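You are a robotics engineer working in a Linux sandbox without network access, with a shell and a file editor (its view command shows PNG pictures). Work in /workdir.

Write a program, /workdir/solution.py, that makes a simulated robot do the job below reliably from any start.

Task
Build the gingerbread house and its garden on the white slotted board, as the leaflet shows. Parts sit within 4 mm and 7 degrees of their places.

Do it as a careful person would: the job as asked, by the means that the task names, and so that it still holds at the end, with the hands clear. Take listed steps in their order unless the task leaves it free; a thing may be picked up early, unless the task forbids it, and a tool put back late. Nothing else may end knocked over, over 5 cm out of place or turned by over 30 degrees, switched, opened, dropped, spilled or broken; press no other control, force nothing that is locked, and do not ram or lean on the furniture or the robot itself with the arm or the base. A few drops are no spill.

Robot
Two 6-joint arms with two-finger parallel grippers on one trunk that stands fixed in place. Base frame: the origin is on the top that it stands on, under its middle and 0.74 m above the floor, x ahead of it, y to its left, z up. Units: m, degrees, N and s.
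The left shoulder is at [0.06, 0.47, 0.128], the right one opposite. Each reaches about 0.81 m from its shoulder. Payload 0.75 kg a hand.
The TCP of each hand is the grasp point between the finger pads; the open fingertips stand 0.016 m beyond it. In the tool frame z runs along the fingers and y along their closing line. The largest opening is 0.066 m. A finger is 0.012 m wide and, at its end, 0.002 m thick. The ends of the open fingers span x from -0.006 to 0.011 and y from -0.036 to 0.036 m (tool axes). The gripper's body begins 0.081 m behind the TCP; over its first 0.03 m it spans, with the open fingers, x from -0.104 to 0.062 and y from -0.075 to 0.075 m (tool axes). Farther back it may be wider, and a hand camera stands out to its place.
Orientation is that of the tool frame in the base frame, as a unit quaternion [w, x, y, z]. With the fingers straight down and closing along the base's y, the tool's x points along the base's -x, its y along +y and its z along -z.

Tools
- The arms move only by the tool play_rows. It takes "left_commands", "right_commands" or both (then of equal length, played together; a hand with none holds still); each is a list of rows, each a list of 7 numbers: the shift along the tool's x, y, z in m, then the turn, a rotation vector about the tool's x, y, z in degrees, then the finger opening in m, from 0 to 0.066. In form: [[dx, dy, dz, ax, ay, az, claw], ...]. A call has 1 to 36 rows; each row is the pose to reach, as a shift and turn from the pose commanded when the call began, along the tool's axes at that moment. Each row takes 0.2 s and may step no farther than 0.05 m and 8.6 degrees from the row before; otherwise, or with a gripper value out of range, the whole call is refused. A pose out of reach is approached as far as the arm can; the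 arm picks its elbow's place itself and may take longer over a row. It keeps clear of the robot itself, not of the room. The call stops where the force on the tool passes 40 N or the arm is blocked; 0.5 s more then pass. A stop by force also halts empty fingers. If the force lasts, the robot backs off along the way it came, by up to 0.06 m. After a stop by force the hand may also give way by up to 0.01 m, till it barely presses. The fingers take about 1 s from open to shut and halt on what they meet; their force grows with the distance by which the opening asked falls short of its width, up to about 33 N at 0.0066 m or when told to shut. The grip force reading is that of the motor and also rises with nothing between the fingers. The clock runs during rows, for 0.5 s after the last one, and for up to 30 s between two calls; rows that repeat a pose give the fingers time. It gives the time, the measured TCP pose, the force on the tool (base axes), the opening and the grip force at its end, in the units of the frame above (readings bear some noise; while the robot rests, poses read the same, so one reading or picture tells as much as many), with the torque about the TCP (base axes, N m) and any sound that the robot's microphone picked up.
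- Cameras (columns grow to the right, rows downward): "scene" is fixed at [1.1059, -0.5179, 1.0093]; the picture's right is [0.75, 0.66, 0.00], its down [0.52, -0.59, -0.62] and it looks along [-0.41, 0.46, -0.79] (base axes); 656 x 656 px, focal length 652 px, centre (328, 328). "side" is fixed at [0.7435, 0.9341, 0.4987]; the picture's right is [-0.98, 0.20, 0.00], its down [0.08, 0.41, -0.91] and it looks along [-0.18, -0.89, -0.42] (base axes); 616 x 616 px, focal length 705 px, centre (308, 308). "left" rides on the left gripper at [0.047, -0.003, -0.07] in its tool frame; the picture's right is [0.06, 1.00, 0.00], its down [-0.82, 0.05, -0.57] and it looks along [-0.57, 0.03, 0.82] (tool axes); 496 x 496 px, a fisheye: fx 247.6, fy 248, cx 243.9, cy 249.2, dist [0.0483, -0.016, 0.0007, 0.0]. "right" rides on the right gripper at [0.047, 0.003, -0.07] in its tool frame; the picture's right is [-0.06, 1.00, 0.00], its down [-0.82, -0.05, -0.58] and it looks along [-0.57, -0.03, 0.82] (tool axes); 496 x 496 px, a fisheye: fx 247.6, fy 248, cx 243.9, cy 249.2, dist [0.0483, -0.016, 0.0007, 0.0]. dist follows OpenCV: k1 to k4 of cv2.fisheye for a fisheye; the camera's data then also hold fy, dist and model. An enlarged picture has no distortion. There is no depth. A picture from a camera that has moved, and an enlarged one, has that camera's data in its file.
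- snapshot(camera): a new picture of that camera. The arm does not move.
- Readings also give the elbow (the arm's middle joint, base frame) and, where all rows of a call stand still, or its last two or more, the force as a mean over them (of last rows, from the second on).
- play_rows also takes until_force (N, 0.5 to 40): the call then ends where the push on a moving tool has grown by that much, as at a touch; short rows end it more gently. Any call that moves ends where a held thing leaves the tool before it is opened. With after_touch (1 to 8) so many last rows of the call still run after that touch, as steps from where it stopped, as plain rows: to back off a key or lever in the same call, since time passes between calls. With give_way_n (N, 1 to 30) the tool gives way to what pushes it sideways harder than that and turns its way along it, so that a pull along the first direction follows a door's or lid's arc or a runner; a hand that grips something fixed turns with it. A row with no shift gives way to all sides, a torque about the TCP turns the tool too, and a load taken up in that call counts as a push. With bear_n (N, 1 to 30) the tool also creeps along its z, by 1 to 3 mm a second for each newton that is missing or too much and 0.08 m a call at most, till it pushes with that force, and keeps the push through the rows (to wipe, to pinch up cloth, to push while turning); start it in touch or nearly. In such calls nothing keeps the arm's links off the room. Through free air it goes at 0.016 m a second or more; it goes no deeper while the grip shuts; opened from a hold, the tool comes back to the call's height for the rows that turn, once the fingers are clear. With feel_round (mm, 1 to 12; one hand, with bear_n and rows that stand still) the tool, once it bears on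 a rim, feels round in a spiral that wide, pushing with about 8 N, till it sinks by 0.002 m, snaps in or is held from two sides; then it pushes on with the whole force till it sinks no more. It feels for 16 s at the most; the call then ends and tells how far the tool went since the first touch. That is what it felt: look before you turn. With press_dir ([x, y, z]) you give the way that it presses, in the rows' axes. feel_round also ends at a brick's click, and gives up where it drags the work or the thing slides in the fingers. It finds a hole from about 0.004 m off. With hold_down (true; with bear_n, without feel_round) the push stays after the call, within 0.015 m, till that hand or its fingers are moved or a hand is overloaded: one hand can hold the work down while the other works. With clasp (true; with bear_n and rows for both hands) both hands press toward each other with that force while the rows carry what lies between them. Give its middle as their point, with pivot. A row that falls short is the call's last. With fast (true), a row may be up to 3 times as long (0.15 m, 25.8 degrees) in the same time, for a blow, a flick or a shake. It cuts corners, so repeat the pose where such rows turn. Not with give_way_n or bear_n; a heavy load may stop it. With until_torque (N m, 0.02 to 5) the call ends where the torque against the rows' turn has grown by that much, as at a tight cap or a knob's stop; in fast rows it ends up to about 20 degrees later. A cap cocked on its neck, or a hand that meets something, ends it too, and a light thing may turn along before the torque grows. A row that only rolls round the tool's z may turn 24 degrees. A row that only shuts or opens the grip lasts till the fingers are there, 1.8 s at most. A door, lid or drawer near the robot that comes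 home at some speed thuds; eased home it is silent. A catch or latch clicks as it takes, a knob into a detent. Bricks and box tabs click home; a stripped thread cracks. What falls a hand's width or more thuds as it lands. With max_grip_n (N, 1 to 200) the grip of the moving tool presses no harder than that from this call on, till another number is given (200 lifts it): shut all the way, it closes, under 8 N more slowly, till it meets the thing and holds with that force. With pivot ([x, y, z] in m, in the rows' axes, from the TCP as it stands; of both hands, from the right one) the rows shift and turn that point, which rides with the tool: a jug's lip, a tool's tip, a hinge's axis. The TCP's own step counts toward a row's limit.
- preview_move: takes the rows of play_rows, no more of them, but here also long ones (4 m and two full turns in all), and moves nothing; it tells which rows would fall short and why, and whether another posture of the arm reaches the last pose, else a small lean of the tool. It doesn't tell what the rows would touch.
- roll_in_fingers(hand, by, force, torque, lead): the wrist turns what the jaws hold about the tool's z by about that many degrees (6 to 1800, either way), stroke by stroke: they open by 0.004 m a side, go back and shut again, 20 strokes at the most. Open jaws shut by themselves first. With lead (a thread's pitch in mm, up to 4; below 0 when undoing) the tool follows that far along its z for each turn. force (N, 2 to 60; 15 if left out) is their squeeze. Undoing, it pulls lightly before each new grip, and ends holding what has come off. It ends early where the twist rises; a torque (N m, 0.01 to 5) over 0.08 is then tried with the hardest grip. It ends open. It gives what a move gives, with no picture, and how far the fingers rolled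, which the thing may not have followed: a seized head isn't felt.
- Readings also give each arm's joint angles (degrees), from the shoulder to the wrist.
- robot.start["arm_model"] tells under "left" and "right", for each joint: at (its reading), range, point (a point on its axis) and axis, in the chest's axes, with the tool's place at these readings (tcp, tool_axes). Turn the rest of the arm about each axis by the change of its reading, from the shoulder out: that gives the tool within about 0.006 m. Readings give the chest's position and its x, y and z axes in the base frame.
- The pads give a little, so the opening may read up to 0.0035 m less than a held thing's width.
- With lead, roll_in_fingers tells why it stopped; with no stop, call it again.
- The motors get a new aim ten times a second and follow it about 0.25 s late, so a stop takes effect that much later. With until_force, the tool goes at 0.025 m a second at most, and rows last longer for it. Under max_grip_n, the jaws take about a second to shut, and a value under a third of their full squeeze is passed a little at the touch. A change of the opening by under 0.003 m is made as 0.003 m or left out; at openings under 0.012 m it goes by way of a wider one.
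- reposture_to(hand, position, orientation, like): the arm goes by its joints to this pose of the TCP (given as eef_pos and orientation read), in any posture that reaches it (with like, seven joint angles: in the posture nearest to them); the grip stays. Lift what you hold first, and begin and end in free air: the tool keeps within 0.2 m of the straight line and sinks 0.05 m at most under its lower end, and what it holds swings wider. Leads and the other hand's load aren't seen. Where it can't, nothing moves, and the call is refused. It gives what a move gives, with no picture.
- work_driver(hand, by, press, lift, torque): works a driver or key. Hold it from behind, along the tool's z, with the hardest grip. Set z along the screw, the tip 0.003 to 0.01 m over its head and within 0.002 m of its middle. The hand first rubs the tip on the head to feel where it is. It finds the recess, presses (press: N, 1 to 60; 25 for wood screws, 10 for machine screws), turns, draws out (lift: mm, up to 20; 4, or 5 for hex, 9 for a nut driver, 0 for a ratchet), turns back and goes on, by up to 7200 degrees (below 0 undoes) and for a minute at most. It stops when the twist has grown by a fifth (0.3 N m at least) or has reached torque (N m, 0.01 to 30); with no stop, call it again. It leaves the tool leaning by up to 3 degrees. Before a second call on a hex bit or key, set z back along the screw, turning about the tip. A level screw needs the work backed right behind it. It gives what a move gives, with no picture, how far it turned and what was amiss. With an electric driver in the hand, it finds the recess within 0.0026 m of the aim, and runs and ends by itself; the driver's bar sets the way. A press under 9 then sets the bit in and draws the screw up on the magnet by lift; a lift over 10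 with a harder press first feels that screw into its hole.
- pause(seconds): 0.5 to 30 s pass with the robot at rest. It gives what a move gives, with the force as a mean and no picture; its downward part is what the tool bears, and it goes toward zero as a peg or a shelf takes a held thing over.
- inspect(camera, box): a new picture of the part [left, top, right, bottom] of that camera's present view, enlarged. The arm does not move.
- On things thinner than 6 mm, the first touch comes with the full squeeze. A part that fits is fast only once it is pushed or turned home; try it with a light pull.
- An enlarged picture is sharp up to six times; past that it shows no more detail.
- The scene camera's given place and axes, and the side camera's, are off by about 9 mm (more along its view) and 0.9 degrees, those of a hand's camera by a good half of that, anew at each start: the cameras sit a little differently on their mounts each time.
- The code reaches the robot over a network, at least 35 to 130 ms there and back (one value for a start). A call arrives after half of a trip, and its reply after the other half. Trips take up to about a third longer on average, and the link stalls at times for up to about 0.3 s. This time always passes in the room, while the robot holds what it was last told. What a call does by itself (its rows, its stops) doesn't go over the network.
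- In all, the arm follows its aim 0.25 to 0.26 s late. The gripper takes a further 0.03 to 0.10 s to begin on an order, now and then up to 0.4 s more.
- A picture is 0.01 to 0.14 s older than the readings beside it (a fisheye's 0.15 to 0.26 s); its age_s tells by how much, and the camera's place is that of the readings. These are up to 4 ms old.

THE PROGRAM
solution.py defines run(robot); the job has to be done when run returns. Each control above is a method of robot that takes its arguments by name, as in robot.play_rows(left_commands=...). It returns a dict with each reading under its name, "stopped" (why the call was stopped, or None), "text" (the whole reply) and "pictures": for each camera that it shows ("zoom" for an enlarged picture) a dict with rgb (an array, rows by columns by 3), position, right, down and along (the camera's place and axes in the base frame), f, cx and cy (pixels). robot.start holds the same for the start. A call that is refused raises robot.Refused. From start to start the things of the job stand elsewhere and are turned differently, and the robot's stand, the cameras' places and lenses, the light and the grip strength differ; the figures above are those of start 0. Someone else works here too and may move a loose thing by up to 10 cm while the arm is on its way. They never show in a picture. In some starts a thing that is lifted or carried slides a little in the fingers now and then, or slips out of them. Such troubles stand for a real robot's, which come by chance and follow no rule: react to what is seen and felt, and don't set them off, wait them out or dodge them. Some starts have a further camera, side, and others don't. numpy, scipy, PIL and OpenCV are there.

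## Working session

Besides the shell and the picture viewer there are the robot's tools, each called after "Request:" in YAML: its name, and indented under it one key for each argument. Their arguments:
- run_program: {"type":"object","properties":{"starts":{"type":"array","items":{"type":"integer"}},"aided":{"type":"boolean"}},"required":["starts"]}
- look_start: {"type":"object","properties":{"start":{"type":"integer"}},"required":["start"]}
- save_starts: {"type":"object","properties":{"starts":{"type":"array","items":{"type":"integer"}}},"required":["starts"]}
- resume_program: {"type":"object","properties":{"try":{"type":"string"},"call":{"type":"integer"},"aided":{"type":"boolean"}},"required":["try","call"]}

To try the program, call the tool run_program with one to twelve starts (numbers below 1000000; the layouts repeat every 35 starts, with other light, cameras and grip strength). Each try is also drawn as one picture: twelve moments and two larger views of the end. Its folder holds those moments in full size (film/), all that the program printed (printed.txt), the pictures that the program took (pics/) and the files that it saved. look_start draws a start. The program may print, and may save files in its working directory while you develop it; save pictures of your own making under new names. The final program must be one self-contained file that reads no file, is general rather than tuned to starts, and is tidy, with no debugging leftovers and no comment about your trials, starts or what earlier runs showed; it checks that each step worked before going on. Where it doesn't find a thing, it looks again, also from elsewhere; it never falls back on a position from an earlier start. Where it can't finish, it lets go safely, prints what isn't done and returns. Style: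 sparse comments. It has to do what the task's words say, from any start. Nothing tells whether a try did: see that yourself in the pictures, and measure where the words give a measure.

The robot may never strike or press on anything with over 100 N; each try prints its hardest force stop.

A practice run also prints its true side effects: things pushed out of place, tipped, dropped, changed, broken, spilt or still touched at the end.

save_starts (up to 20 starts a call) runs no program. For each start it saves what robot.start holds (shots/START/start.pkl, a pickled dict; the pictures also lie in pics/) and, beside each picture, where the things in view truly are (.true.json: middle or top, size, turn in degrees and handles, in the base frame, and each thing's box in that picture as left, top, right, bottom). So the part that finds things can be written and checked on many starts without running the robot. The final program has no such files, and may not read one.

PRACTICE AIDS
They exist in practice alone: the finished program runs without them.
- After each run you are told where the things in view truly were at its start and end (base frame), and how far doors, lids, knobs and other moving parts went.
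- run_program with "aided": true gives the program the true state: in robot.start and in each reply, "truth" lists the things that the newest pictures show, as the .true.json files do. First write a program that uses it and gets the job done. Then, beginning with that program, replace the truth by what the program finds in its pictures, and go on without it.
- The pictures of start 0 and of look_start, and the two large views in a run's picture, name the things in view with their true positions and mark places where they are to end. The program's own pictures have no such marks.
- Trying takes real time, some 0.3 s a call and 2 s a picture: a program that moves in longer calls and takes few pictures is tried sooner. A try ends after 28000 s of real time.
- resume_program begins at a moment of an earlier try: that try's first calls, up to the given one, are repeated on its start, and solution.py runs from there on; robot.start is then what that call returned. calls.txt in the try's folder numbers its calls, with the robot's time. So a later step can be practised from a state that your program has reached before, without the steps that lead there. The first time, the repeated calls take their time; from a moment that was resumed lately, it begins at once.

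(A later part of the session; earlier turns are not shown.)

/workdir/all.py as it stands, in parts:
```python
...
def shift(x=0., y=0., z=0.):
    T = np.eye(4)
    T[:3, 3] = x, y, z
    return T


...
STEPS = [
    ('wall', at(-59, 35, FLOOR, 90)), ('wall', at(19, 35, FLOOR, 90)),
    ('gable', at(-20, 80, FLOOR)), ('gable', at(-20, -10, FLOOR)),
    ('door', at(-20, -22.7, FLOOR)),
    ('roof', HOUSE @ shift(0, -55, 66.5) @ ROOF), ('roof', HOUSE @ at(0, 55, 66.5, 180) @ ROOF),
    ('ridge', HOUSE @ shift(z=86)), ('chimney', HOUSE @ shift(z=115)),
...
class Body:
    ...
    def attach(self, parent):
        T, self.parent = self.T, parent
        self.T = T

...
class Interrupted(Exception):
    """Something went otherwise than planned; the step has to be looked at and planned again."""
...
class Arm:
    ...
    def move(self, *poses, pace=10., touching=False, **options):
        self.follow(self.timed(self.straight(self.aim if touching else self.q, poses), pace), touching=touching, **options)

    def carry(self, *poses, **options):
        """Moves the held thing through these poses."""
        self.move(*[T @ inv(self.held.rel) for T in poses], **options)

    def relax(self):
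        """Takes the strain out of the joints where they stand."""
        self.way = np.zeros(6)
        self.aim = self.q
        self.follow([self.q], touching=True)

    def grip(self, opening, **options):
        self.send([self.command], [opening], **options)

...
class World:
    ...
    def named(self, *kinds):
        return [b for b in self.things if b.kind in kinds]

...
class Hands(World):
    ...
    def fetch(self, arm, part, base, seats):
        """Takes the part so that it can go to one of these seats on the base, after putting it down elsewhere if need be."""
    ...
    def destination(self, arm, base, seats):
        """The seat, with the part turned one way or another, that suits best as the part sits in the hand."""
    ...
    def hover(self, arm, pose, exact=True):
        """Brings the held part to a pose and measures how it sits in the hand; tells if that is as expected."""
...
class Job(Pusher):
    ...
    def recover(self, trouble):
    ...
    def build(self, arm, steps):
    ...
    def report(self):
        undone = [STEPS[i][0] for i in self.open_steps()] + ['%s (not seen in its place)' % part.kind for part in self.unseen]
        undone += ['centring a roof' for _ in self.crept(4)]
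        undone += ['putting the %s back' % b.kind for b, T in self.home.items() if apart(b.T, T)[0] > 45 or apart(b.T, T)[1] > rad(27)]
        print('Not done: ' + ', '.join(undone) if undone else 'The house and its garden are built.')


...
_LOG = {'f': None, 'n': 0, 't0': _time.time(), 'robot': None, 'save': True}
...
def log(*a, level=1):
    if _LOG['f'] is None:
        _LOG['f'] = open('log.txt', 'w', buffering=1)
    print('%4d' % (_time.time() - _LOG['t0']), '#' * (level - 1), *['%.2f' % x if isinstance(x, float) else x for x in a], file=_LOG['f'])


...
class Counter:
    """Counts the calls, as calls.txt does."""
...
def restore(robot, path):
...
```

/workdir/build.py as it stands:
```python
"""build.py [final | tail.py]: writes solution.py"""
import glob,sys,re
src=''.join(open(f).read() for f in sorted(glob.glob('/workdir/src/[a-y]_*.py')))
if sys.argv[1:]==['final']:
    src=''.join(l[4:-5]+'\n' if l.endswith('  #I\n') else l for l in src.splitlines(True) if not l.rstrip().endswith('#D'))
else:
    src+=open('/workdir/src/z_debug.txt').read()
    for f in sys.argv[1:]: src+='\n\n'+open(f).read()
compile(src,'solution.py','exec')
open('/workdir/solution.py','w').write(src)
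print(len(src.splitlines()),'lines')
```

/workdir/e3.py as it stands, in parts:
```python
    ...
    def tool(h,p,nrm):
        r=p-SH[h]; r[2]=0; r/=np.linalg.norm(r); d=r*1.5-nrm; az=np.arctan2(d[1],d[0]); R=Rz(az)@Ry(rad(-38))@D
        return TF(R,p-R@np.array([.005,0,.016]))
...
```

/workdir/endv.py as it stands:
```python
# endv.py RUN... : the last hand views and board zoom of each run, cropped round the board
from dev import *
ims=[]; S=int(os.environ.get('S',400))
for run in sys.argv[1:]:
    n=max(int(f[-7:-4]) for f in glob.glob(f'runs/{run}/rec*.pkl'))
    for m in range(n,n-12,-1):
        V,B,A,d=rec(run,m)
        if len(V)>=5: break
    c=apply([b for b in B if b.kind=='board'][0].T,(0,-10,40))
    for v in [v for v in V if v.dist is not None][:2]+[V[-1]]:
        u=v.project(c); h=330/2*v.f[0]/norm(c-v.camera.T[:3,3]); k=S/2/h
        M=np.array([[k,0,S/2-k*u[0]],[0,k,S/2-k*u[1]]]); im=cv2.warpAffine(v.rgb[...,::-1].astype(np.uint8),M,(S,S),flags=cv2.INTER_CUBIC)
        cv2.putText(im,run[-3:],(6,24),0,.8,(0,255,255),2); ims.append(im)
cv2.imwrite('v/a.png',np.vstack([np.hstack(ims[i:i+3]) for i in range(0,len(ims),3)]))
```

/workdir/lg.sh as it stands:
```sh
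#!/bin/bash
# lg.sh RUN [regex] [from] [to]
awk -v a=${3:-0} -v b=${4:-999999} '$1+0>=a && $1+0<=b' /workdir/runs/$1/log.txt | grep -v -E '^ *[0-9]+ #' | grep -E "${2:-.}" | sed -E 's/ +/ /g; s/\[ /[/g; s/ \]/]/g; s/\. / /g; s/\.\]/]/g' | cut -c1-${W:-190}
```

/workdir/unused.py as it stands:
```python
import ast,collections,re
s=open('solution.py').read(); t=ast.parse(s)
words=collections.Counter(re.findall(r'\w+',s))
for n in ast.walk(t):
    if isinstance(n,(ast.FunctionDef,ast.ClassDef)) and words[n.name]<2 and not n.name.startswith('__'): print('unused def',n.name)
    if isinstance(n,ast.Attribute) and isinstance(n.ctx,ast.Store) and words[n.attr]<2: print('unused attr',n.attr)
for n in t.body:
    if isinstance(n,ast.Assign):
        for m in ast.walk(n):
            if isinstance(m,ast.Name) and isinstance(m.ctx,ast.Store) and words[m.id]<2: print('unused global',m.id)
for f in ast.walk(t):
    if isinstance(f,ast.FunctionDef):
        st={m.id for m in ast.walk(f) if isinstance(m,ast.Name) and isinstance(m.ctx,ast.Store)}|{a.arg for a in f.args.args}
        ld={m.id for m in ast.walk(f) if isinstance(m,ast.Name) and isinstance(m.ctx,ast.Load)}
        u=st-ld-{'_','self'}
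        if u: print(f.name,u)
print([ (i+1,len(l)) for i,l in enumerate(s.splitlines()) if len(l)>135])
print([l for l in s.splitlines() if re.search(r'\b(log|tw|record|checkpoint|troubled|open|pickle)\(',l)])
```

View /workdir/v/a.png

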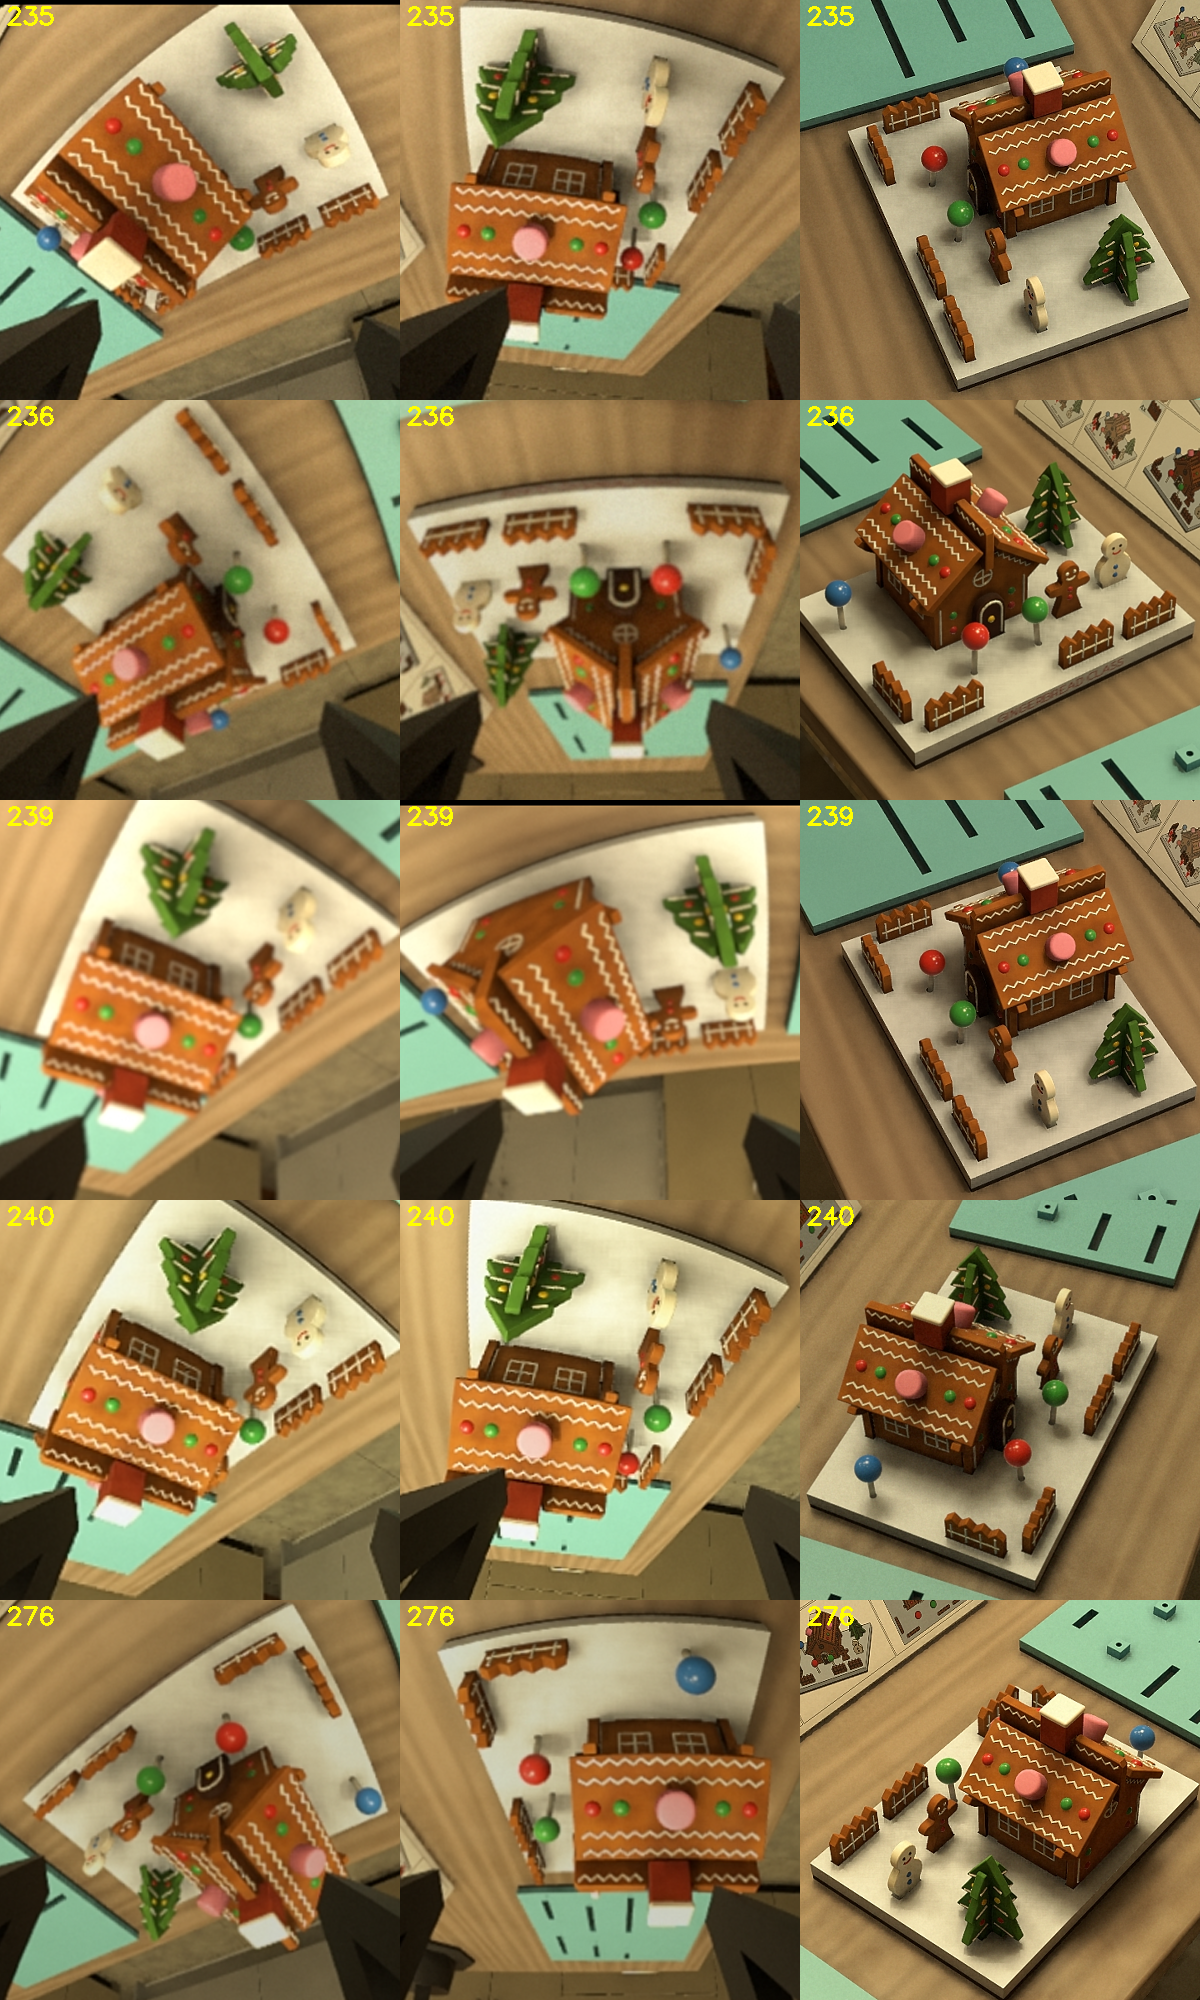

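```bash
cd /workdir && cat > x9.py <<'E'
_LOG.update(limit=6, row=4, budget=6000)


def run(robot):
    try:
        robot = Counter(robot)
        job = restore(robot, '/workdir/runs/032_start243/cp_step5.pkl')
        arm, board, seat = job.arms['right'], job.named('board')[0], STEPS[6][1]
        part = [p for p in job.named('roof') if p not in job.built.values()][0]
        job.fetch(arm, part, board, seat[None])
        seat = job.destination(arm, board, seat[None])
        off = shift(0, 21, 0) @ seat
        job.hover(arm, lambda: board.T @ off @ shift(z=20))
        arm.carry(board.T @ off @ shift(z=6), board.T @ off @ shift(z=1), pace=4, touching=True)
        arm.relax(); part.attach(board); arm.held = None; arm.grip(40)
        arm.move(arm.tool.T @ shift(z=-18), arm.tool.T @ shift(z=-45))
        part.rel = seat
        log('LAID ASKEW')
        job.recover(Interrupted('x'))
        job.build(arm, range(7))
        job.report()
    except Exception:
        log(traceback.format_exc()); print(traceback.format_exc()[-200:])
E
python3 build.py x9.py
```

```text
2647 lines
```

Request:
resume_program:
  try: "032_start243"
  call: 233

```text
start 243: the program ran to its end; ended at 772 s after 54 calls; force stops 0; side effects: none; picture: runs/035_start243/film.png
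truly, at the start (base frame, m): slotted house board middle [0.516, 0.064, 0.01], turned 3.0 degrees; gingerbread wall middle [0.475, -0.364, 0.041], turned 88.0 degrees; gingerbread wall middle [0.423, -0.185, 0.041], turned 88.0 degrees; gingerbread gable middle [0.481, -0.221, 0.056], turned 88.0 degrees; gingerbread gable middle [0.417, -0.328, 0.056], turned 88.0 degrees; chocolate door biscuit middle [0.532, -0.39, 0.034], turned 88.0 degrees; gingerbread roof middle [0.637, -0.367, 0.026], turned -2.0 degrees; gingerbread roof middle [0.646, -0.15, 0.026], turned -121.0 degrees; gingerbread ridge middle [0.54, -0.213, 0.026], turned 88.0 degrees; gingerbread chimney middle [0.535, -0.325, 0.031], turned 88.0 degrees; notched tree biscuit middle [0.45, 0.303, 0.047], turned 81.0 degrees; pointed tree biscuit middle [0.466, 0.411, 0.047], turned 81.0 degrees; gingerbread man middle [0.565, 0.341, 0.038], turned 81.0 degrees; snowman biscuit middle [0.576, 0.42, 0.037], turned 81.0 degrees; gingerbread fence middle [0.606, 0.252, 0.027], turned 81.0 degrees; gingerbread fence middle [0.618, 0.333, 0.027], turned 81.0 degrees
truly, at the end (base frame, m): slotted house board middle [0.437, -0.133, 0.01], turned 2.0 degrees; gingerbread wall middle [0.377, -0.1, 0.042], turned 92.0 degrees; gingerbread wall middle [0.454, -0.097, 0.042], turned -88.0 degrees; gingerbread gable middle [0.414, -0.054, 0.057], turned -178.0 degrees; gingerbread gable middle [0.417, -0.144, 0.057], turned -178.0 degrees; chocolate door biscuit middle [0.418, -0.156, 0.035], turned 2.0 degrees; gingerbread roof middle [0.453, -0.097, 0.102], turned 92.0 degrees; gingerbread roof middle [0.378, -0.1, 0.102], turned 92.0 degrees; gingerbread ridge middle [0.498, -0.332, 0.026], turned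 91.0 degrees; gingerbread chimney middle [0.501, -0.443, 0.031], turned 91.0 degrees; notched tree biscuit middle [0.418, 0.406, 0.047], turned 86.0 degrees; pointed tree biscuit middle [0.426, 0.515, 0.047], turned 86.0 degrees; gingerbread man middle [0.53, 0.453, 0.038], turned 86.0 degrees; snowman biscuit middle [0.536, 0.532, 0.037], turned 85.0 degrees; gingerbread fence middle [0.577, 0.366, 0.027], turned 86.0 degrees; gingerbread fence middle [0.584, 0.448, 0.027], turned 85.0 degrees
Not done: ridge, chimney, notched tree, pointed tree, snowman, man, blue lollipop, red lollipop, green lollipop, fence, fence, fence, fence, putting the garden rack back, putting the house rack back, putting the board back
```

```bash
cd /workdir && W=170 ./lg.sh 035_start243 . | head -40; S=400 python3 endv.py 032_start280 032_start246 032_start258 032_start266
```

```text
 1 FETCH roof 1.74 inf [0 0 15] tilt 10.00
 17 track house rack 0.31 0.27 [29 -6.2 -0 0 0 6.9]
 21 base house rack 0.60 [472.2 -386.2 0 0 0 0.8]
 22 observe hs share 0.91 786 ground 0.83 wider 1 20 3 | roof 0.93/341 [23.5 11.3 0.3 -0.2 0 7] rec 1
 33 gripped 19.10 33.10 [1.2 -0.5 0.1 -0.2 0.1 -0.3]
 66 observe hs share 0.77 1500 | roof 0.60/374 [-0.3 -1.1 0.8 -1.5 -0.2 -1.2] rec 2
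 78 LAID ASKEW
 86 observe s share 0.81 1243 rec 3
 90 observe ssss share 0.88 5972 rec 4
 92 observe ssss share 0.89 5975 | chimney 0.84/78 [-1.6 0.8 0.1 0.7 -1 0.5] rec 5
 92 audit chimney 0.30 78.00 0.91 0.43
 92 CHECKPOINT bench_right call 255 cpu 9 mem ['198484', '198484'] robot t 711.20
 103 observe h share 0.76 994 rec 6
 108 observe h share 0.75 626 rec 7
 114 observe hhs share 0.75 2372 ground 0.67 wider 1 20 3 | roof 0.66/269 [-19.1 0.1 -3.4 4.8 2.4 -4.3] rec 8
 114 FETCH roof 1.00 inf [0 0 15] tilt 0.00
 139 observe hs share 0.75 1414 | roof 0.69/368 [0.5 -0.7 1.9 -4 -0.2 0.3] rec 9
 146 gripped 19.10 33.00 [-0.8 0.8 -0.4 -0 -0 0.1]
 158 track board 0.56 0.54 [0.6 -0.1 0 0 0 0.1]
 158 observe hs share 0.71 1280 | roof 0.60/372 [-0.5 -0.2 0.6 -0.1 -0.3 1] rec 10
 166 above [0.3 2.4 4.1 -0.2 -0.3 0] 1.00
 171 laid [-0.9 0.6 -0.2 0.2 0.3 0.1] [0.4, 1.0, 5.1]
 184 observe hs share 0.84 1631 | roof 0.78/395 [0.4 0.4 -0.5 0.6 -0.1 -0.7] rec 11
 184 RESULT roof [-0.6 0.9 -0.6 0.8 0.2 -0.6] 0
 184 CHECKPOINT step6 call 277 cpu 18 mem ['198500', '198500'] robot t 753.00
 191 observe h share 0.94 982 rec 12
 199 observe h share 0.82 880 rec 13
 205 observe s share 0.83 1239 rec 14
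 211 observe shhsss share 0.90 7828 rec 15
 216 observe hhs share 0.86 2882 | roof 0.84/446 [0.7 0.7 -0.3 0 -0.2 0] | roof 0.57/418 [-0.7 1.3 -0.2 0.6 0.3 -0.8] rec 16
 216 ROOFS [array([0.7, 0.7, -0.3]), array([-0.7, 1.3, -0.2])]
```

View /workdir/v/a.png

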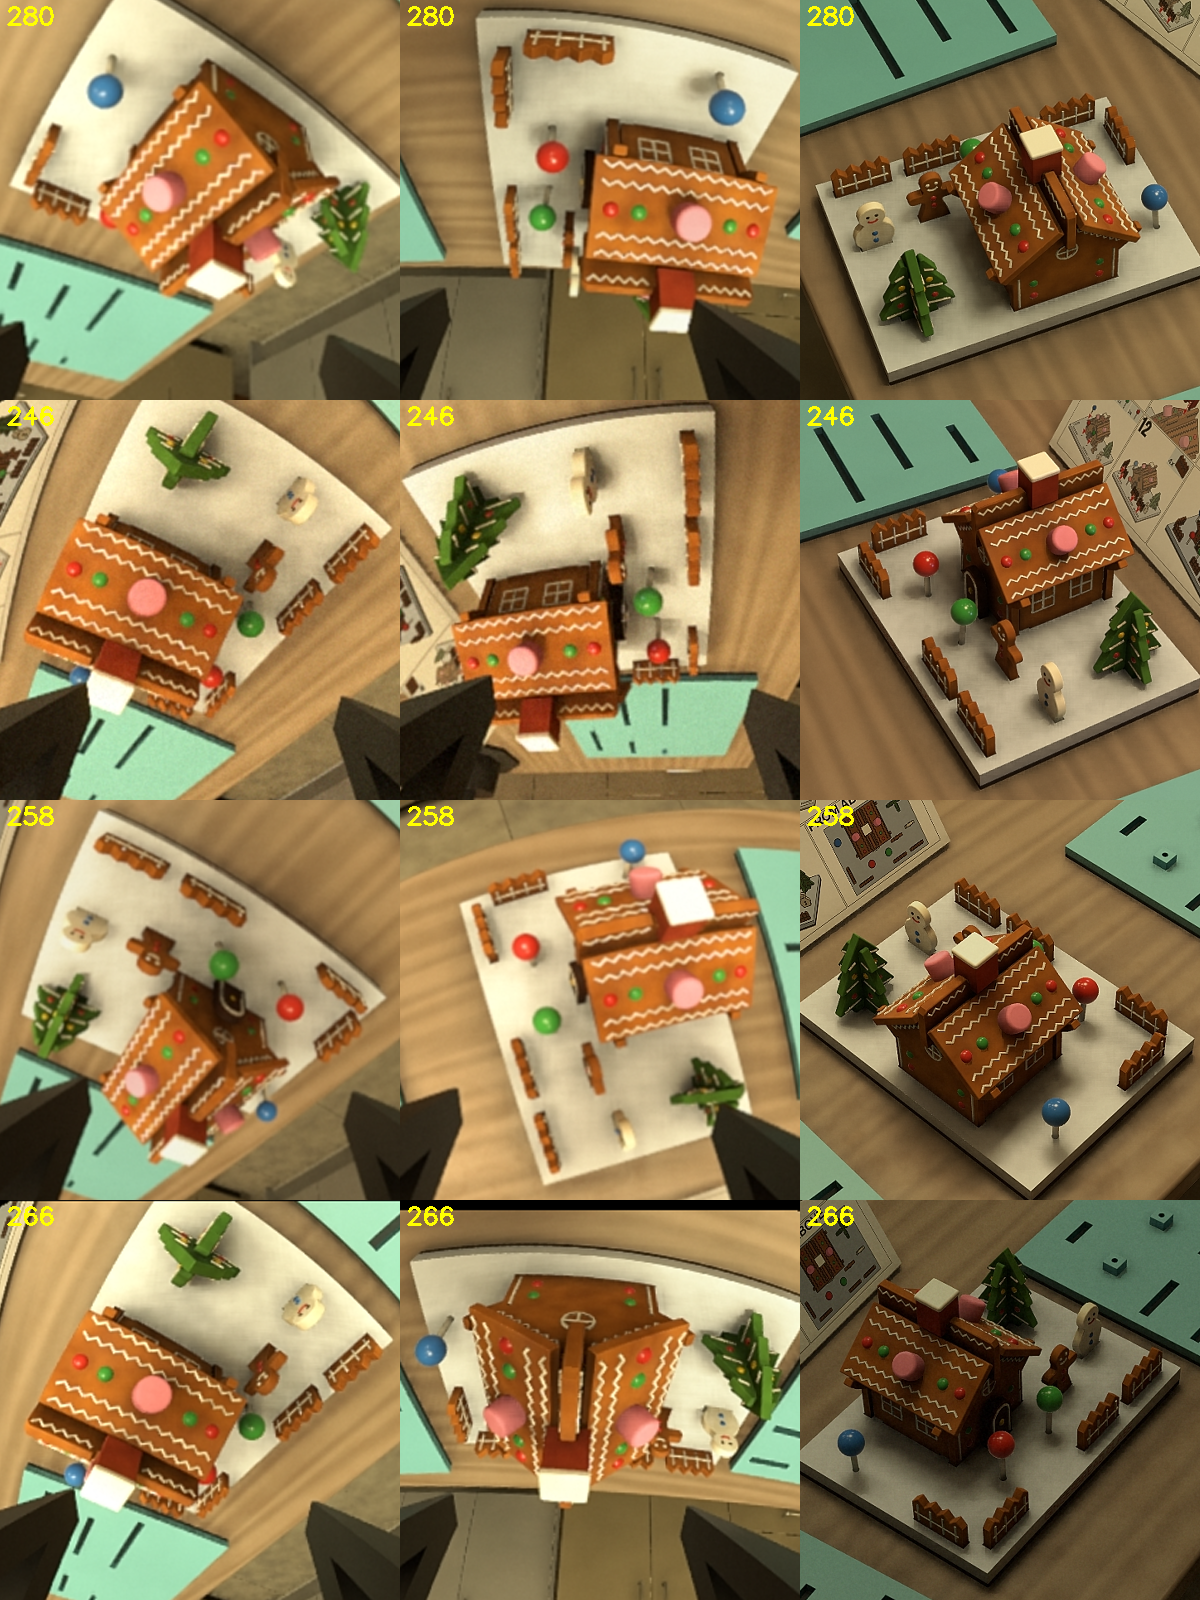

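```bash
cd /workdir && python3 build.py final && python3 unused.py; wc -l solution.py; free -m; ps aux | grep python | head
```

```text
2472 lines
unused def run
[(279, 147), (1661, 152), (2046, 140), (2061, 140), (2075, 139), (2086, 141), (2090, 138), (2156, 138)]
['# Colour clusters: class, then mean and spread of log(R/G), log(B/G) and log brightness.', '            r, g, b = cv2.split(np.log(cv2.GaussianBlur(np.float32(self.rgb), (0, 0), .6) + 6))', '            like[TEAL] += .6 * like[WHITE] * (g > np.log(253))']
2472 solution.py
               total        used        free      shared  buff/cache   available
Mem:            3984         431        3327          13         490        3553
Swap:              0           0           0
agent     6593  0.0  0.0   4320  2624 ?        S    10:42   0:00 grep python
```

```bash
cd /workdir && sed -n 1,420p solution.py
```

```text
"""Builds the gingerbread house and its garden. Lengths are in mm, angles in radians."""
import contextlib
import functools
import itertools

import cv2
import numpy as np
from scipy.spatial import ConvexHull
from scipy.spatial.transform import Rotation

cv2.setNumThreads(1)
norm = np.linalg.norm
rad = np.radians
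DEG = np.pi / 180
UP = np.array([0., 0, 1])


# ---------------------------------------------------------------- poses

def turn(axis, angle):
    i, j = ((1, 2), (2, 0), (0, 1))[axis]
    T = np.zeros(np.shape(angle) + (4, 4))
    T[..., axis, axis] = T[..., 3, 3] = 1
    T[..., i, i] = T[..., j, j] = np.cos(angle)
    T[..., j, i] = np.sin(angle)
    T[..., i, j] = -T[..., j, i]
    return T


def shift(x=0., y=0., z=0.):
    T = np.eye(4)
    T[:3, 3] = x, y, z
    return T


def at(x, y, z=0., yaw=0.):
    return shift(x, y, z) @ turn(2, rad(yaw))


def inv(T):
    I = np.zeros_like(T)
    I[..., :3, :3] = np.swapaxes(T[..., :3, :3], -1, -2)
    I[..., :3, 3:] = -I[..., :3, :3] @ T[..., :3, 3:]
    I[..., 3, 3] = 1
    return I


def apply(T, points):
    return np.asarray(points) @ np.swapaxes(T[..., :3, :3], -1, -2) + (T[:3, 3] if T.ndim == 2 else T[..., None, :3, 3])


def from_twist(v):
    T = shift(*v[:3])
    T[:3, :3] = Rotation.from_rotvec(v[3:]).as_matrix()
    return T


def to_twist(T):
    return np.r_[T[:3, 3], Rotation.from_matrix(T[:3, :3]).as_rotvec()]


def about(point, T):
    return shift(*point) @ T @ shift(*-np.asarray(point, float))


def blend(A, B, k):
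    return A @ from_twist(k * to_twist(inv(A) @ B))


def apart(A, B):
    v = to_twist(inv(A) @ B)
    return norm(v[:3]), norm(v[3:])


def unit(v):
    return v / np.maximum(norm(v, axis=-1, keepdims=True), 1e-12)


def wrap(a):
    return (a + np.pi) % (2 * np.pi) - np.pi


def spread(*sigma):
    """The covariance of a pose from its six deviations in mm and degrees."""
    return np.diag(np.square(np.multiply(sigma, [1, 1, 1, DEG, DEG, DEG])))


def adjoint(T):
    R = T[:3, :3]
    return np.block([[R, np.cross(T[:3, 3], R.T).T], [np.zeros((3, 3)), R]])


def yaw_of(T):
    return np.arctan2(T[1, 0], T[0, 0])


# ---------------------------------------------------------------- shapes

TEAL, WHITE, GINGER, GREEN, RED, PINK, BLUE, DARK, WOOD, CREAM, ANY = COLOURS = range(11)


class Shape:
    """A union of convex pieces, each given as (corner points, colour), with samples along its edges.

    Rims are the outlines of slots or icing on its faces: (polygon, the plane's frame, the colour round it).
    """

    def __init__(self, pieces, rims=(), ball=None, step=1.5, bevel=1., grain=4.):
        self.ball, self.bevel = ball, bevel
        self.pieces = [(np.array(p, float), ball[2] if c is None else c) for p, c in pieces]
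        planes, edges = [], []
        for points, colour in pieces:
            faces, lines = self.facets(np.array(points, float))
            planes.append(faces)
            edges += [(*line, colour, False) for line in lines if colour is not None]
        for outline, T, colour in rims:
            outline = apply(T, np.c_[outline, np.zeros(len(outline))])
            for a, b in zip(outline, np.roll(outline, -1, 0)):
                edges.append((a, b, T[:3, 2], unit(np.cross(T[:3, 2], b - a)), colour, True))
        self.faces = [faces.astype(np.float32) for faces in planes]
        self.planes = np.vstack(self.faces)
        self.first = np.cumsum([0] + [len(p) for p in planes[:-1]])
        self.corners = np.vstack([p for p, _ in pieces]).astype(float)
        self.low, self.high = self.corners.min(0), self.corners.max(0)
        self.centre = (self.low + self.high) / 2
        self.radius = norm(self.corners - self.centre, axis=1).max()
        rows = []
        for a, b, n1, n2, colour, rim in edges:
            n = max(1, round(norm(b - a) / step))
            line = np.r_[unit(b - a), n1, n2, colour, rim, norm(b - a) / n]
            rows.append(np.c_[a + np.outer((np.arange(n) + .5) / n, b - a), np.tile(line, (n, 1))])
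        rows = np.vstack(rows)
        p, n1, n2 = rows[:, :3], rows[:, 6:9], rows[:, 9:12]
        buried = np.min([self.distance(p + .3 * unit(d)) for d in (n1 + n2, n1 - n2, n2 - n1)], 0) < 0
        self.edges = rows[~buried | (rows[:, 13] > 0)]
        cloud = np.vstack([self.corners, self.edges[self.edges[:, 13] == 0, :3]])
        self.cloud = cloud[np.unique(np.floor(cloud / grain + .31), axis=0, return_index=True)[1]]

    @staticmethod
    def facets(points):
        hull = ConvexHull(points)
        eq = hull.equations
        lines = []
        for i, neighbours in enumerate(hull.neighbors):
            for k, j in enumerate(neighbours):
                if i < j and eq[i, :3] @ eq[j, :3] < .9995:
                    a, b = points[np.delete(hull.simplices[i], k)]
                    lines.append((a, b, eq[i, :3], eq[j, :3]))
        return eq[np.unique(eq.round(3) + 0., axis=0, return_index=True)[1]], lines

    @functools.lru_cache(None)
    def skin(self, count):
        """Samples of the surface: point, normal, colour and area."""
        rows = []
        for points, colour in self.pieces:
            hull = ConvexHull(points)
            for t, eq in zip(points[hull.simplices], hull.equations):
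                rows.append(np.r_[t.ravel(), eq[:3], colour, norm(np.cross(t[1] - t[0], t[2] - t[0])) / 2])
        rows, i = np.array(rows), np.arange(count) + .5
        area = np.cumsum(rows[:, 13])
        rows = rows[np.searchsorted(area, i / count * area[-1])]
        a, b = i * .754878 % 1, i * .56984 % 1
        weights = np.c_[np.minimum(a, b), np.abs(a - b), 1 - np.maximum(a, b)]
        p = np.einsum('nk,nki->ni', weights, rows[:, :9].reshape(-1, 3, 3))
        return np.c_[p, rows[:, 9:13], np.full(count, area[-1] / count)][self.distance(p + .3 * rows[:, 9:12]) > 0]

    def heights(self, points):
        return points.astype(np.float32) @ self.planes[:, :3].T + self.planes[:, 3]

    def distance(self, points):
        p = np.ones((4, points.size // 3), np.float32)
        p[:3] = points.reshape(-1, 3).T
        return functools.reduce(np.minimum, [(faces @ p).max(0) for faces in self.faces]).reshape(points.shape[:-1])

    def entry(self, points, eye, margin=0.):
        """For each piece, how far along the way from each point to the eye it is left (-1 if missed)."""
        b = self.heights(points) - margin
        slope = self.heights(eye) - margin - b
        t = -b / np.where(np.abs(slope) < 1e-6, 1e-6, slope)
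        enter = np.maximum.reduceat(np.where(slope <= -1e-6, t, 0), self.first, axis=1)
        leave = np.minimum.reduceat(np.where(slope > -1e-6, t, 1), self.first, axis=1)
        return np.where(np.maximum(enter, 0) < np.minimum(leave, 1), leave, -1)


def box(x, y, z):
    return list(itertools.product(*[(-v, v) if np.isscalar(v) else v for v in (x, y, z)]))


def arc(radius, z, first=-90, last=90):
    return [(radius * np.cos(a), z + radius * np.sin(a)) for a in rad(np.arange(first, last + 1, 15))]


def rod(radius, z0, z1):
    return [(x, y, z) for x, y in arc(radius, 0, 0, 345) for z in (z0, z1)]


def plate(colour, whole, paired=(), icing=()):
    """An 8 mm biscuit from half outlines (x, z) that span its middle or stand on both sides of it."""
    pieces = [[(s * x, y, z) for x, z in half for s in (-1, 1) for y in (-4, 4)] for half in whole]
    pieces += [[(s * x, y, z) for x, z in half for y in (-4, 4)] for half in paired for s in (-1, 1)]
    rims = [(outline, at(0, 0, 0, a) @ turn(0, rad(90)) @ shift(z=4.4), colour) for outline in icing for a in (0, 180)]
    return Shape([(p, colour) for p in pieces], rims)


def lollipop(colour):
    ring = [(np.cos(a), np.sin(a)) for a in rad(np.arange(0, 360, 45))]
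    ball = [(BALL * np.cos(e) * x, BALL * np.cos(e) * y, STICK + BALL * np.sin(e))
            for e in rad([-68, -23, 23, 68]) for x, y in ring]
    return Shape([(rod(1.2, 0, 1) + rod(2.5, 2, STICK), WHITE), (ball, None)], ball=(np.array([0, 0, STICK]), BALL, colour))


def slotted(size, colour, seats, extra=()):
    rims = [(np.multiply([(-1, -1), (-1, 1), (1, 1), (1, -1)], size[:2]) / 2, shift(z=size[2]), colour)]
    for kind, T in seats:
        half, top = TAB.get(kind, 0) + .3, T @ shift(z=size[2] - T[2, 3])
        if kind in TAB:
            rims.append(([(-half, -4.3), (half, -4.3), (half, 4.3), (-half, 4.3)], top, colour))
        elif not extra:
            rims.append((arc(2.8, 0, 0, 345)[::2], top, colour))
    return Shape([(box(size[0] / 2, size[1] / 2, (5.5, size[2])), colour), *extra], rims, step=2., bevel=0., grain=8.)


BALL, STICK = 11., 51.5
LOLLIPOPS = {'blue lollipop': BLUE, 'red lollipop': RED, 'green lollipop': GREEN}
TAB = {'wall': 30, 'gable': 45, 'door': 14, 'ridge': 59, 'notched tree': 15, 'pointed tree': 15,
       'snowman': 13, 'man': 13, 'fence': 25}
BOARD_TOP, RACK_TOP, FLOOR = 20., 14., 6.
HOUSE = at(-20, 35, FLOOR, 90)
ROOF = turn(0, rad(40)) @ shift(0, 32, 0)

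# The leaflet's steps in order: each part and its place on the board.
STEPS = [
    ('wall', at(-59, 35, FLOOR, 90)), ('wall', at(19, 35, FLOOR, 90)),
    ('gable', at(-20, 80, FLOOR)), ('gable', at(-20, -10, FLOOR)),
    ('door', at(-20, -22.7, FLOOR)),
    ('roof', HOUSE @ shift(0, -55, 66.5) @ ROOF), ('roof', HOUSE @ at(0, 55, 66.5, 180) @ ROOF),
    ('ridge', HOUSE @ shift(z=86)), ('chimney', HOUSE @ shift(z=115)),
    ('notched tree', at(95, 55, FLOOR)), ('pointed tree', at(95, 55, BOARD_TOP, 90)),
    ('snowman', at(106, -22, FLOOR)), ('man', at(52, -32, FLOOR)),
    ('blue lollipop', at(-115, 50, FLOOR)), ('red lollipop', at(-52, -52, FLOOR)),
    ('green lollipop', at(10, -52, FLOOR)),
    ('fence', at(-123, -45, FLOOR, 90)), ('fence', at(-90, -84, FLOOR)),
    ('fence', at(35, -84, FLOOR)), ('fence', at(98, -84, FLOOR))]
BUILDING, GARDEN = range(9), range(9, 20)
BOARD_SEATS = [(k, T) for k, T in STEPS if T[2, 3] == FLOOR]
RACK_SEATS = {
    'house rack': [(k, at(x, y, 5, 90)) for k, x, y in (
        ('wall', -40, -88), ('wall', -100, 88), ('gable', -40, 55), ('gable', -100, -55),
        ('door', 18, -112), ('ridge', 18, 65))],
    'garden rack': [(k, at(x, y, 5, 90)) for k, x, y in (
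        ('notched tree', -80, -55), ('pointed tree', -80, 55), ('fence', 28, -82), ('man', 28, 0),
        ('snowman', 28, 80), ('fence', 82, -82), ('fence', 82, 0), ('fence', 82, 82),
        ('green lollipop', -26, -75), ('blue lollipop', -26, 0), ('red lollipop', -26, 75))]}

SHAPES = {
    'board': slotted((270, 200, BOARD_TOP), WHITE, BOARD_SEATS),
    'house rack': slotted((270, 280, RACK_TOP), TEAL, RACK_SEATS['house rack']),
    'garden rack': slotted((220, 240, RACK_TOP), TEAL, RACK_SEATS['garden rack'],
                           [(box((-34, -18), (y - 8, y + 8), (10, 22)), TEAL) for y in (-75, 0, 75)]),
    'leaflet': Shape([([(x, y, z) for y in (-209, 209) for x, z in ((0, 0), (-150, 262), (-160, 0))], WHITE)],
                     step=3., bevel=0., grain=12.),
    'wall': plate(GINGER, [[(30, 0), (30, 20)], [(40, 14.3), (40, 72)]]),
    'gable': plate(GINGER, [[(45, 0), (45, 60)], [(45, 50.3), (57.3, 59.7), (55, 66.5), (22.2, 94)]],
                   [[(4.5, 90), (4.5, 100), (7.5, 103), (11.5, 103), (27, 90)],
                    [(57.3, 59.7), (64.5, 68.8), (60.7, 72), (51.5, 63.1)]]),
    'door': plate(DARK, [[(14, 0)] + arc(14, 44, 0)],
                  icing=[[(8.8, 15), (11.2, 15)] + arc(11.2, 44, 0, 180) + [(-11.2, 15), (-8.8, 15)] + arc(8.8, 44, 0, 180)[::-1]]),
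    'ridge': plate(GINGER, [[(59, 6.3), (59, 38)], [(38, 0), (40, 2), (40, 10)]],
                   [[(52, 0), (50, 2), (50, 10), (59, 10), (59, 0)],
                    [(12.5, 30), (12.5, 40), (14.5, 42), (59, 42), (59, 30)]]),
    'notched tree': plate(GREEN, [[(15, 0), (15, 30)], [(30.5, 22), (17.3, 48.3)]],
                          [[(4.5, 44), (25.5, 44), (14, 65.7), (4.5, 65.7)],
                           [(4.5, 60), (18.5, 65.7), (8.5, 83.5), (6.5, 83.5), (4.5, 81.5)]]),
    'pointed tree': plate(GREEN, [[(23.1, 35.3), (14.3, 52.5)], [(18.5, 52.5), (0, 82)]],
                          [[(6.5, 0), (4.5, 2), (4.5, 12), (15, 12), (15, 0)],
                           [(4.5, 8.5), (31, 8.5), (17.1, 35.3), (4.5, 35.3)],
                           [(4.5, 30.7), (25.5, 30.7), (20.7, 40), (4.5, 40)]]),
    'snowman': plate(CREAM, [[(13, 0), (13, 20)], arc(17, 29), arc(11, 53)]),
    'man': plate(GINGER, [[(13, 0), (13, 17), (8, 31)], [(8, 25), (8, 50)], [(8, 37.5), (19, 40), (21, 44), (19.5, 48), (8, 48.5)], arc(9.2, 57)]),
    'fence': plate(GINGER, [[(25, 0), (25, 36.5)]],
                   [[(x - 6.25, 36.5), (x, 43), (x + 6.25, 36.5), (x, 30)] for x in (6.25, 18.75)]),
    'roof': Shape([(box(59, 31.5, (0, 6)), GINGER), (rod(11, 4, 23.4), PINK)]),
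    'chimney': Shape([(box(11.75, 11.75, (9, 28.5)), RED), (box(11.75, (4.5, 11.75), (0, 12)), RED),
                      (box(11.75, (-11.75, -4.5), (0, 12)), RED), (box(12.6, 12.6, (28.5, 33)), WHITE)]),
    **{kind: lollipop(colour) for kind, colour in LOLLIPOPS.items()}}


def section(x0, x1, y0, y1, z):
    return box((x0, x1), (y0, y1), (z,))


# The gripper in its tool frame; the finger is the one on the +y side, shut.
KNUCKLE = section(-16.8, 17.3, 4.5, 20.6, -28)
FINGER_TIP = section(-1.2, 8.5, .1, 1.8, 15.5) + KNUCKLE
FINGER_ROOT = KNUCKLE + section(-21, 29, 6.2, 26, -44) + section(-24, 29, 7.7, 26, -58) + section(-16, 24, 8, 26, -78)
FINGERS = [Shape([(np.array(p) * [1, side, 1], DARK) for p in (FINGER_TIP, FINGER_ROOT)], bevel=0.) for side in (1, -1)]
TIPS = [Shape([(np.array(FINGER_TIP) * [1, side, 1], DARK)], step=.7, bevel=0.) for side in (1, -1)]
for tip in TIPS:
    tip.edges = tip.edges[tip.edges[:, 2] > -24]
PALM = [Shape([(box(*size), DARK)], step=8., grain=8.) for size in (
    ((46, 66), 8, (-88, -66)), ((-14, 26), 75, (-105, -73)), ((-28, 37), 27, (-215, -88)),
    ((-104, -50), 24, (-140, -92)), ((-50, -28), 15, (-135, -110)))]
LINKS = [Shape([(box(*size), DARK)], step=15., grain=15.) for size in (((-80, 25), 40, (0, 330)), (28, 35, (-20, 310)))]
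PAD = np.array([3.7, 0, 12])
SIGHT = unit(PAD - [47, 0, -70])


class Body:
    """A thing, a tool or a camera, posed in the frame of its parent."""

    def __init__(self, kind, T, parent=None, shape=None):
        self.kind, self.parent, self.shape = kind, parent, shape or SHAPES.get(kind)
        self.pivot = np.zeros(3) if self.shape is None else self.shape.centre
        self.T, self.cov, self.margin = T, np.zeros((6, 6)), .5

    @property
    def T(self):
        return self.rel if self.parent is None else self.parent.T @ self.rel

    @T.setter
    def T(self, T):
        self.rel = T if self.parent is None else inv(self.parent.T) @ T

    @property
    def centre(self):
        return apply(self.T, self.shape.centre)

    def attach(self, parent):
        T, self.parent = self.T, parent
        self.T = T

    def doubt(self, *sigma, frame=None):
        A = np.eye(6) if frame is None else adjoint(inv(self.T @ shift(*self.pivot)) @ frame)
        self.cov = self.cov + A @ spread(*sigma) @ A.T

    def frozen(self):
        twin = Body(self.kind, self.T, None, self.shape)
        twin.margin = self.margin
        return twin

    def line(self):
        return [self] + ([] if self.parent is None else self.parent.line())

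    def distance(self, points):
        return self.shape.distance(apply(inv(self.T), points))


# ---------------------------------------------------------------- vision

# Colour clusters: class, then mean and spread of log(R/G), log(B/G) and log brightness.
CLUSTERS = [
    (TEAL, -.26, -.24, 4.8, .06, .06, .4), (TEAL, -.25, -.3, 3.8, .09, .1, .45),
    (WHITE, .02, -.19, 5.35, .04, .08, .17), (WHITE, .07, -.31, 4.8, .045, .09, .4),
    (GINGER, .6, -1.17, 3.35, .09, .22, .3), (GINGER, .53, -.97, 4.4, .09, .19, .33), (GINGER, .44, -.75, 4.1, .08, .13, .55),
    (GREEN, -.38, -1.13, 3.5, .17, .24, .45), (GREEN, -.58, -1.0, 4.3, .14, .2, .4), (GREEN, -.18, -.75, 4.0, .11, .17, .55),
    (RED, .9, -.72, 3.4, .11, .14, .5), (RED, 1.22, -.62, 4.15, .17, .18, .5),
    (PINK, .5, -.15, 5.15, .13, .06, .17), (PINK, .75, -.35, 4.5, .1, .14, .33), (BLUE, -.45, .17, 4.4, .18, .12, .5),
    (DARK, .4, -.55, 2.65, .18, .2, .3), (DARK, .1, -.28, 3.1, .12, .15, .5),
    (WOOD, .23, -.45, 4.75, .05, .07, .3), (WOOD, .21, -.52, 4.0, .07, .11, .4), (CREAM, .13, -.41, 4.85, .055, .05, .35)]
SWELL = .7


def lookup(image, u):
    flat = u.reshape(-1, 2).astype(np.float32)
    rows = -(-len(flat) // 1024)
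    grid = np.resize(flat, (rows, 1024, 2))
    values = cv2.remap(image, grid, None, cv2.INTER_LINEAR, borderMode=cv2.BORDER_REPLICATE)
    return values.reshape(rows * 1024, -1)[:len(flat)].reshape(u.shape[:-1] + image.shape[2:])


def camera_pose(picture):
    T = shift(*np.array(picture['position']) * 1000)
    T[:3, :3] = Rotation.from_matrix(np.c_[picture['right'], picture['down'], picture['along']]).as_matrix()
    return T


class View:
    """A picture with its lens, the body that stands for its camera, and the parts of the robot that block it."""

    def __init__(self, picture, camera, shade=()):
        self.camera, self.shade = camera, list(shade)
        self.rgb = np.asarray(picture['rgb'], np.uint8)
        self.size = np.array(self.rgb.shape[1::-1])
        self.f = np.array([picture['f'], picture.get('fy', picture['f'])])
        self.c = np.array([picture['cx'], picture['cy']]) - .5
        self.dist = picture['dist'] if picture.get('model') == 'fisheye' else None
        self.tone = np.sqrt(cv2.GaussianBlur(np.float32(self.rgb), (0, 0), .5) + 4) * 16
        self.maps = {}

    def project(self, points):
        p = apply(inv(self.camera.T), points)
        if self.dist is None:
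            return p[..., :2] / np.maximum(p[..., 2:], 1e-3) * self.f + self.c
        r = norm(p[..., :2], axis=-1, keepdims=True) + 1e-9
        a = np.arctan2(r, p[..., 2:])
        a = np.minimum(a, 1.6)
        return p[..., :2] / r * a * np.polyval([*self.dist[::-1], 1], a * a) * self.f + self.c

    def rays(self, u):
        m = (np.asarray(u, float) - self.c) / self.f
        if self.dist is not None:
            a = r = norm(m, axis=-1, keepdims=True) + 1e-9
            for _ in range(5):
                a = r / np.polyval([*self.dist[::-1], 1], a * a)
            m = m / r * np.tan(np.minimum(a, 1.5))
        return unit(np.concatenate([m, np.ones_like(m[..., :1])], -1)) @ self.camera.T[:3, :3].T

    def on_plane(self, u, z):
        eye, d = self.camera.T[:3, 3], self.rays(u)
        return eye + d * (z - eye[2]) / np.minimum(d[..., 2:], -1e-3)

    def inside(self, u, border=4):
        ok = np.all((u > border) & (u < self.size - 1 - border), -1)
        return ok if self.dist is None else ok & (norm((u - self.c) / self.f, axis=-1) < 1.07)

    def colour(self, colour, blur=0):
        """How much each pixel looks like this colour class, from 0 to 255."""
        if not self.maps:
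            r, g, b = cv2.split(np.log(cv2.GaussianBlur(np.float32(self.rgb), (0, 0), .6) + 6))
            features = r - g, b - g, (r + g + b) / 3
```

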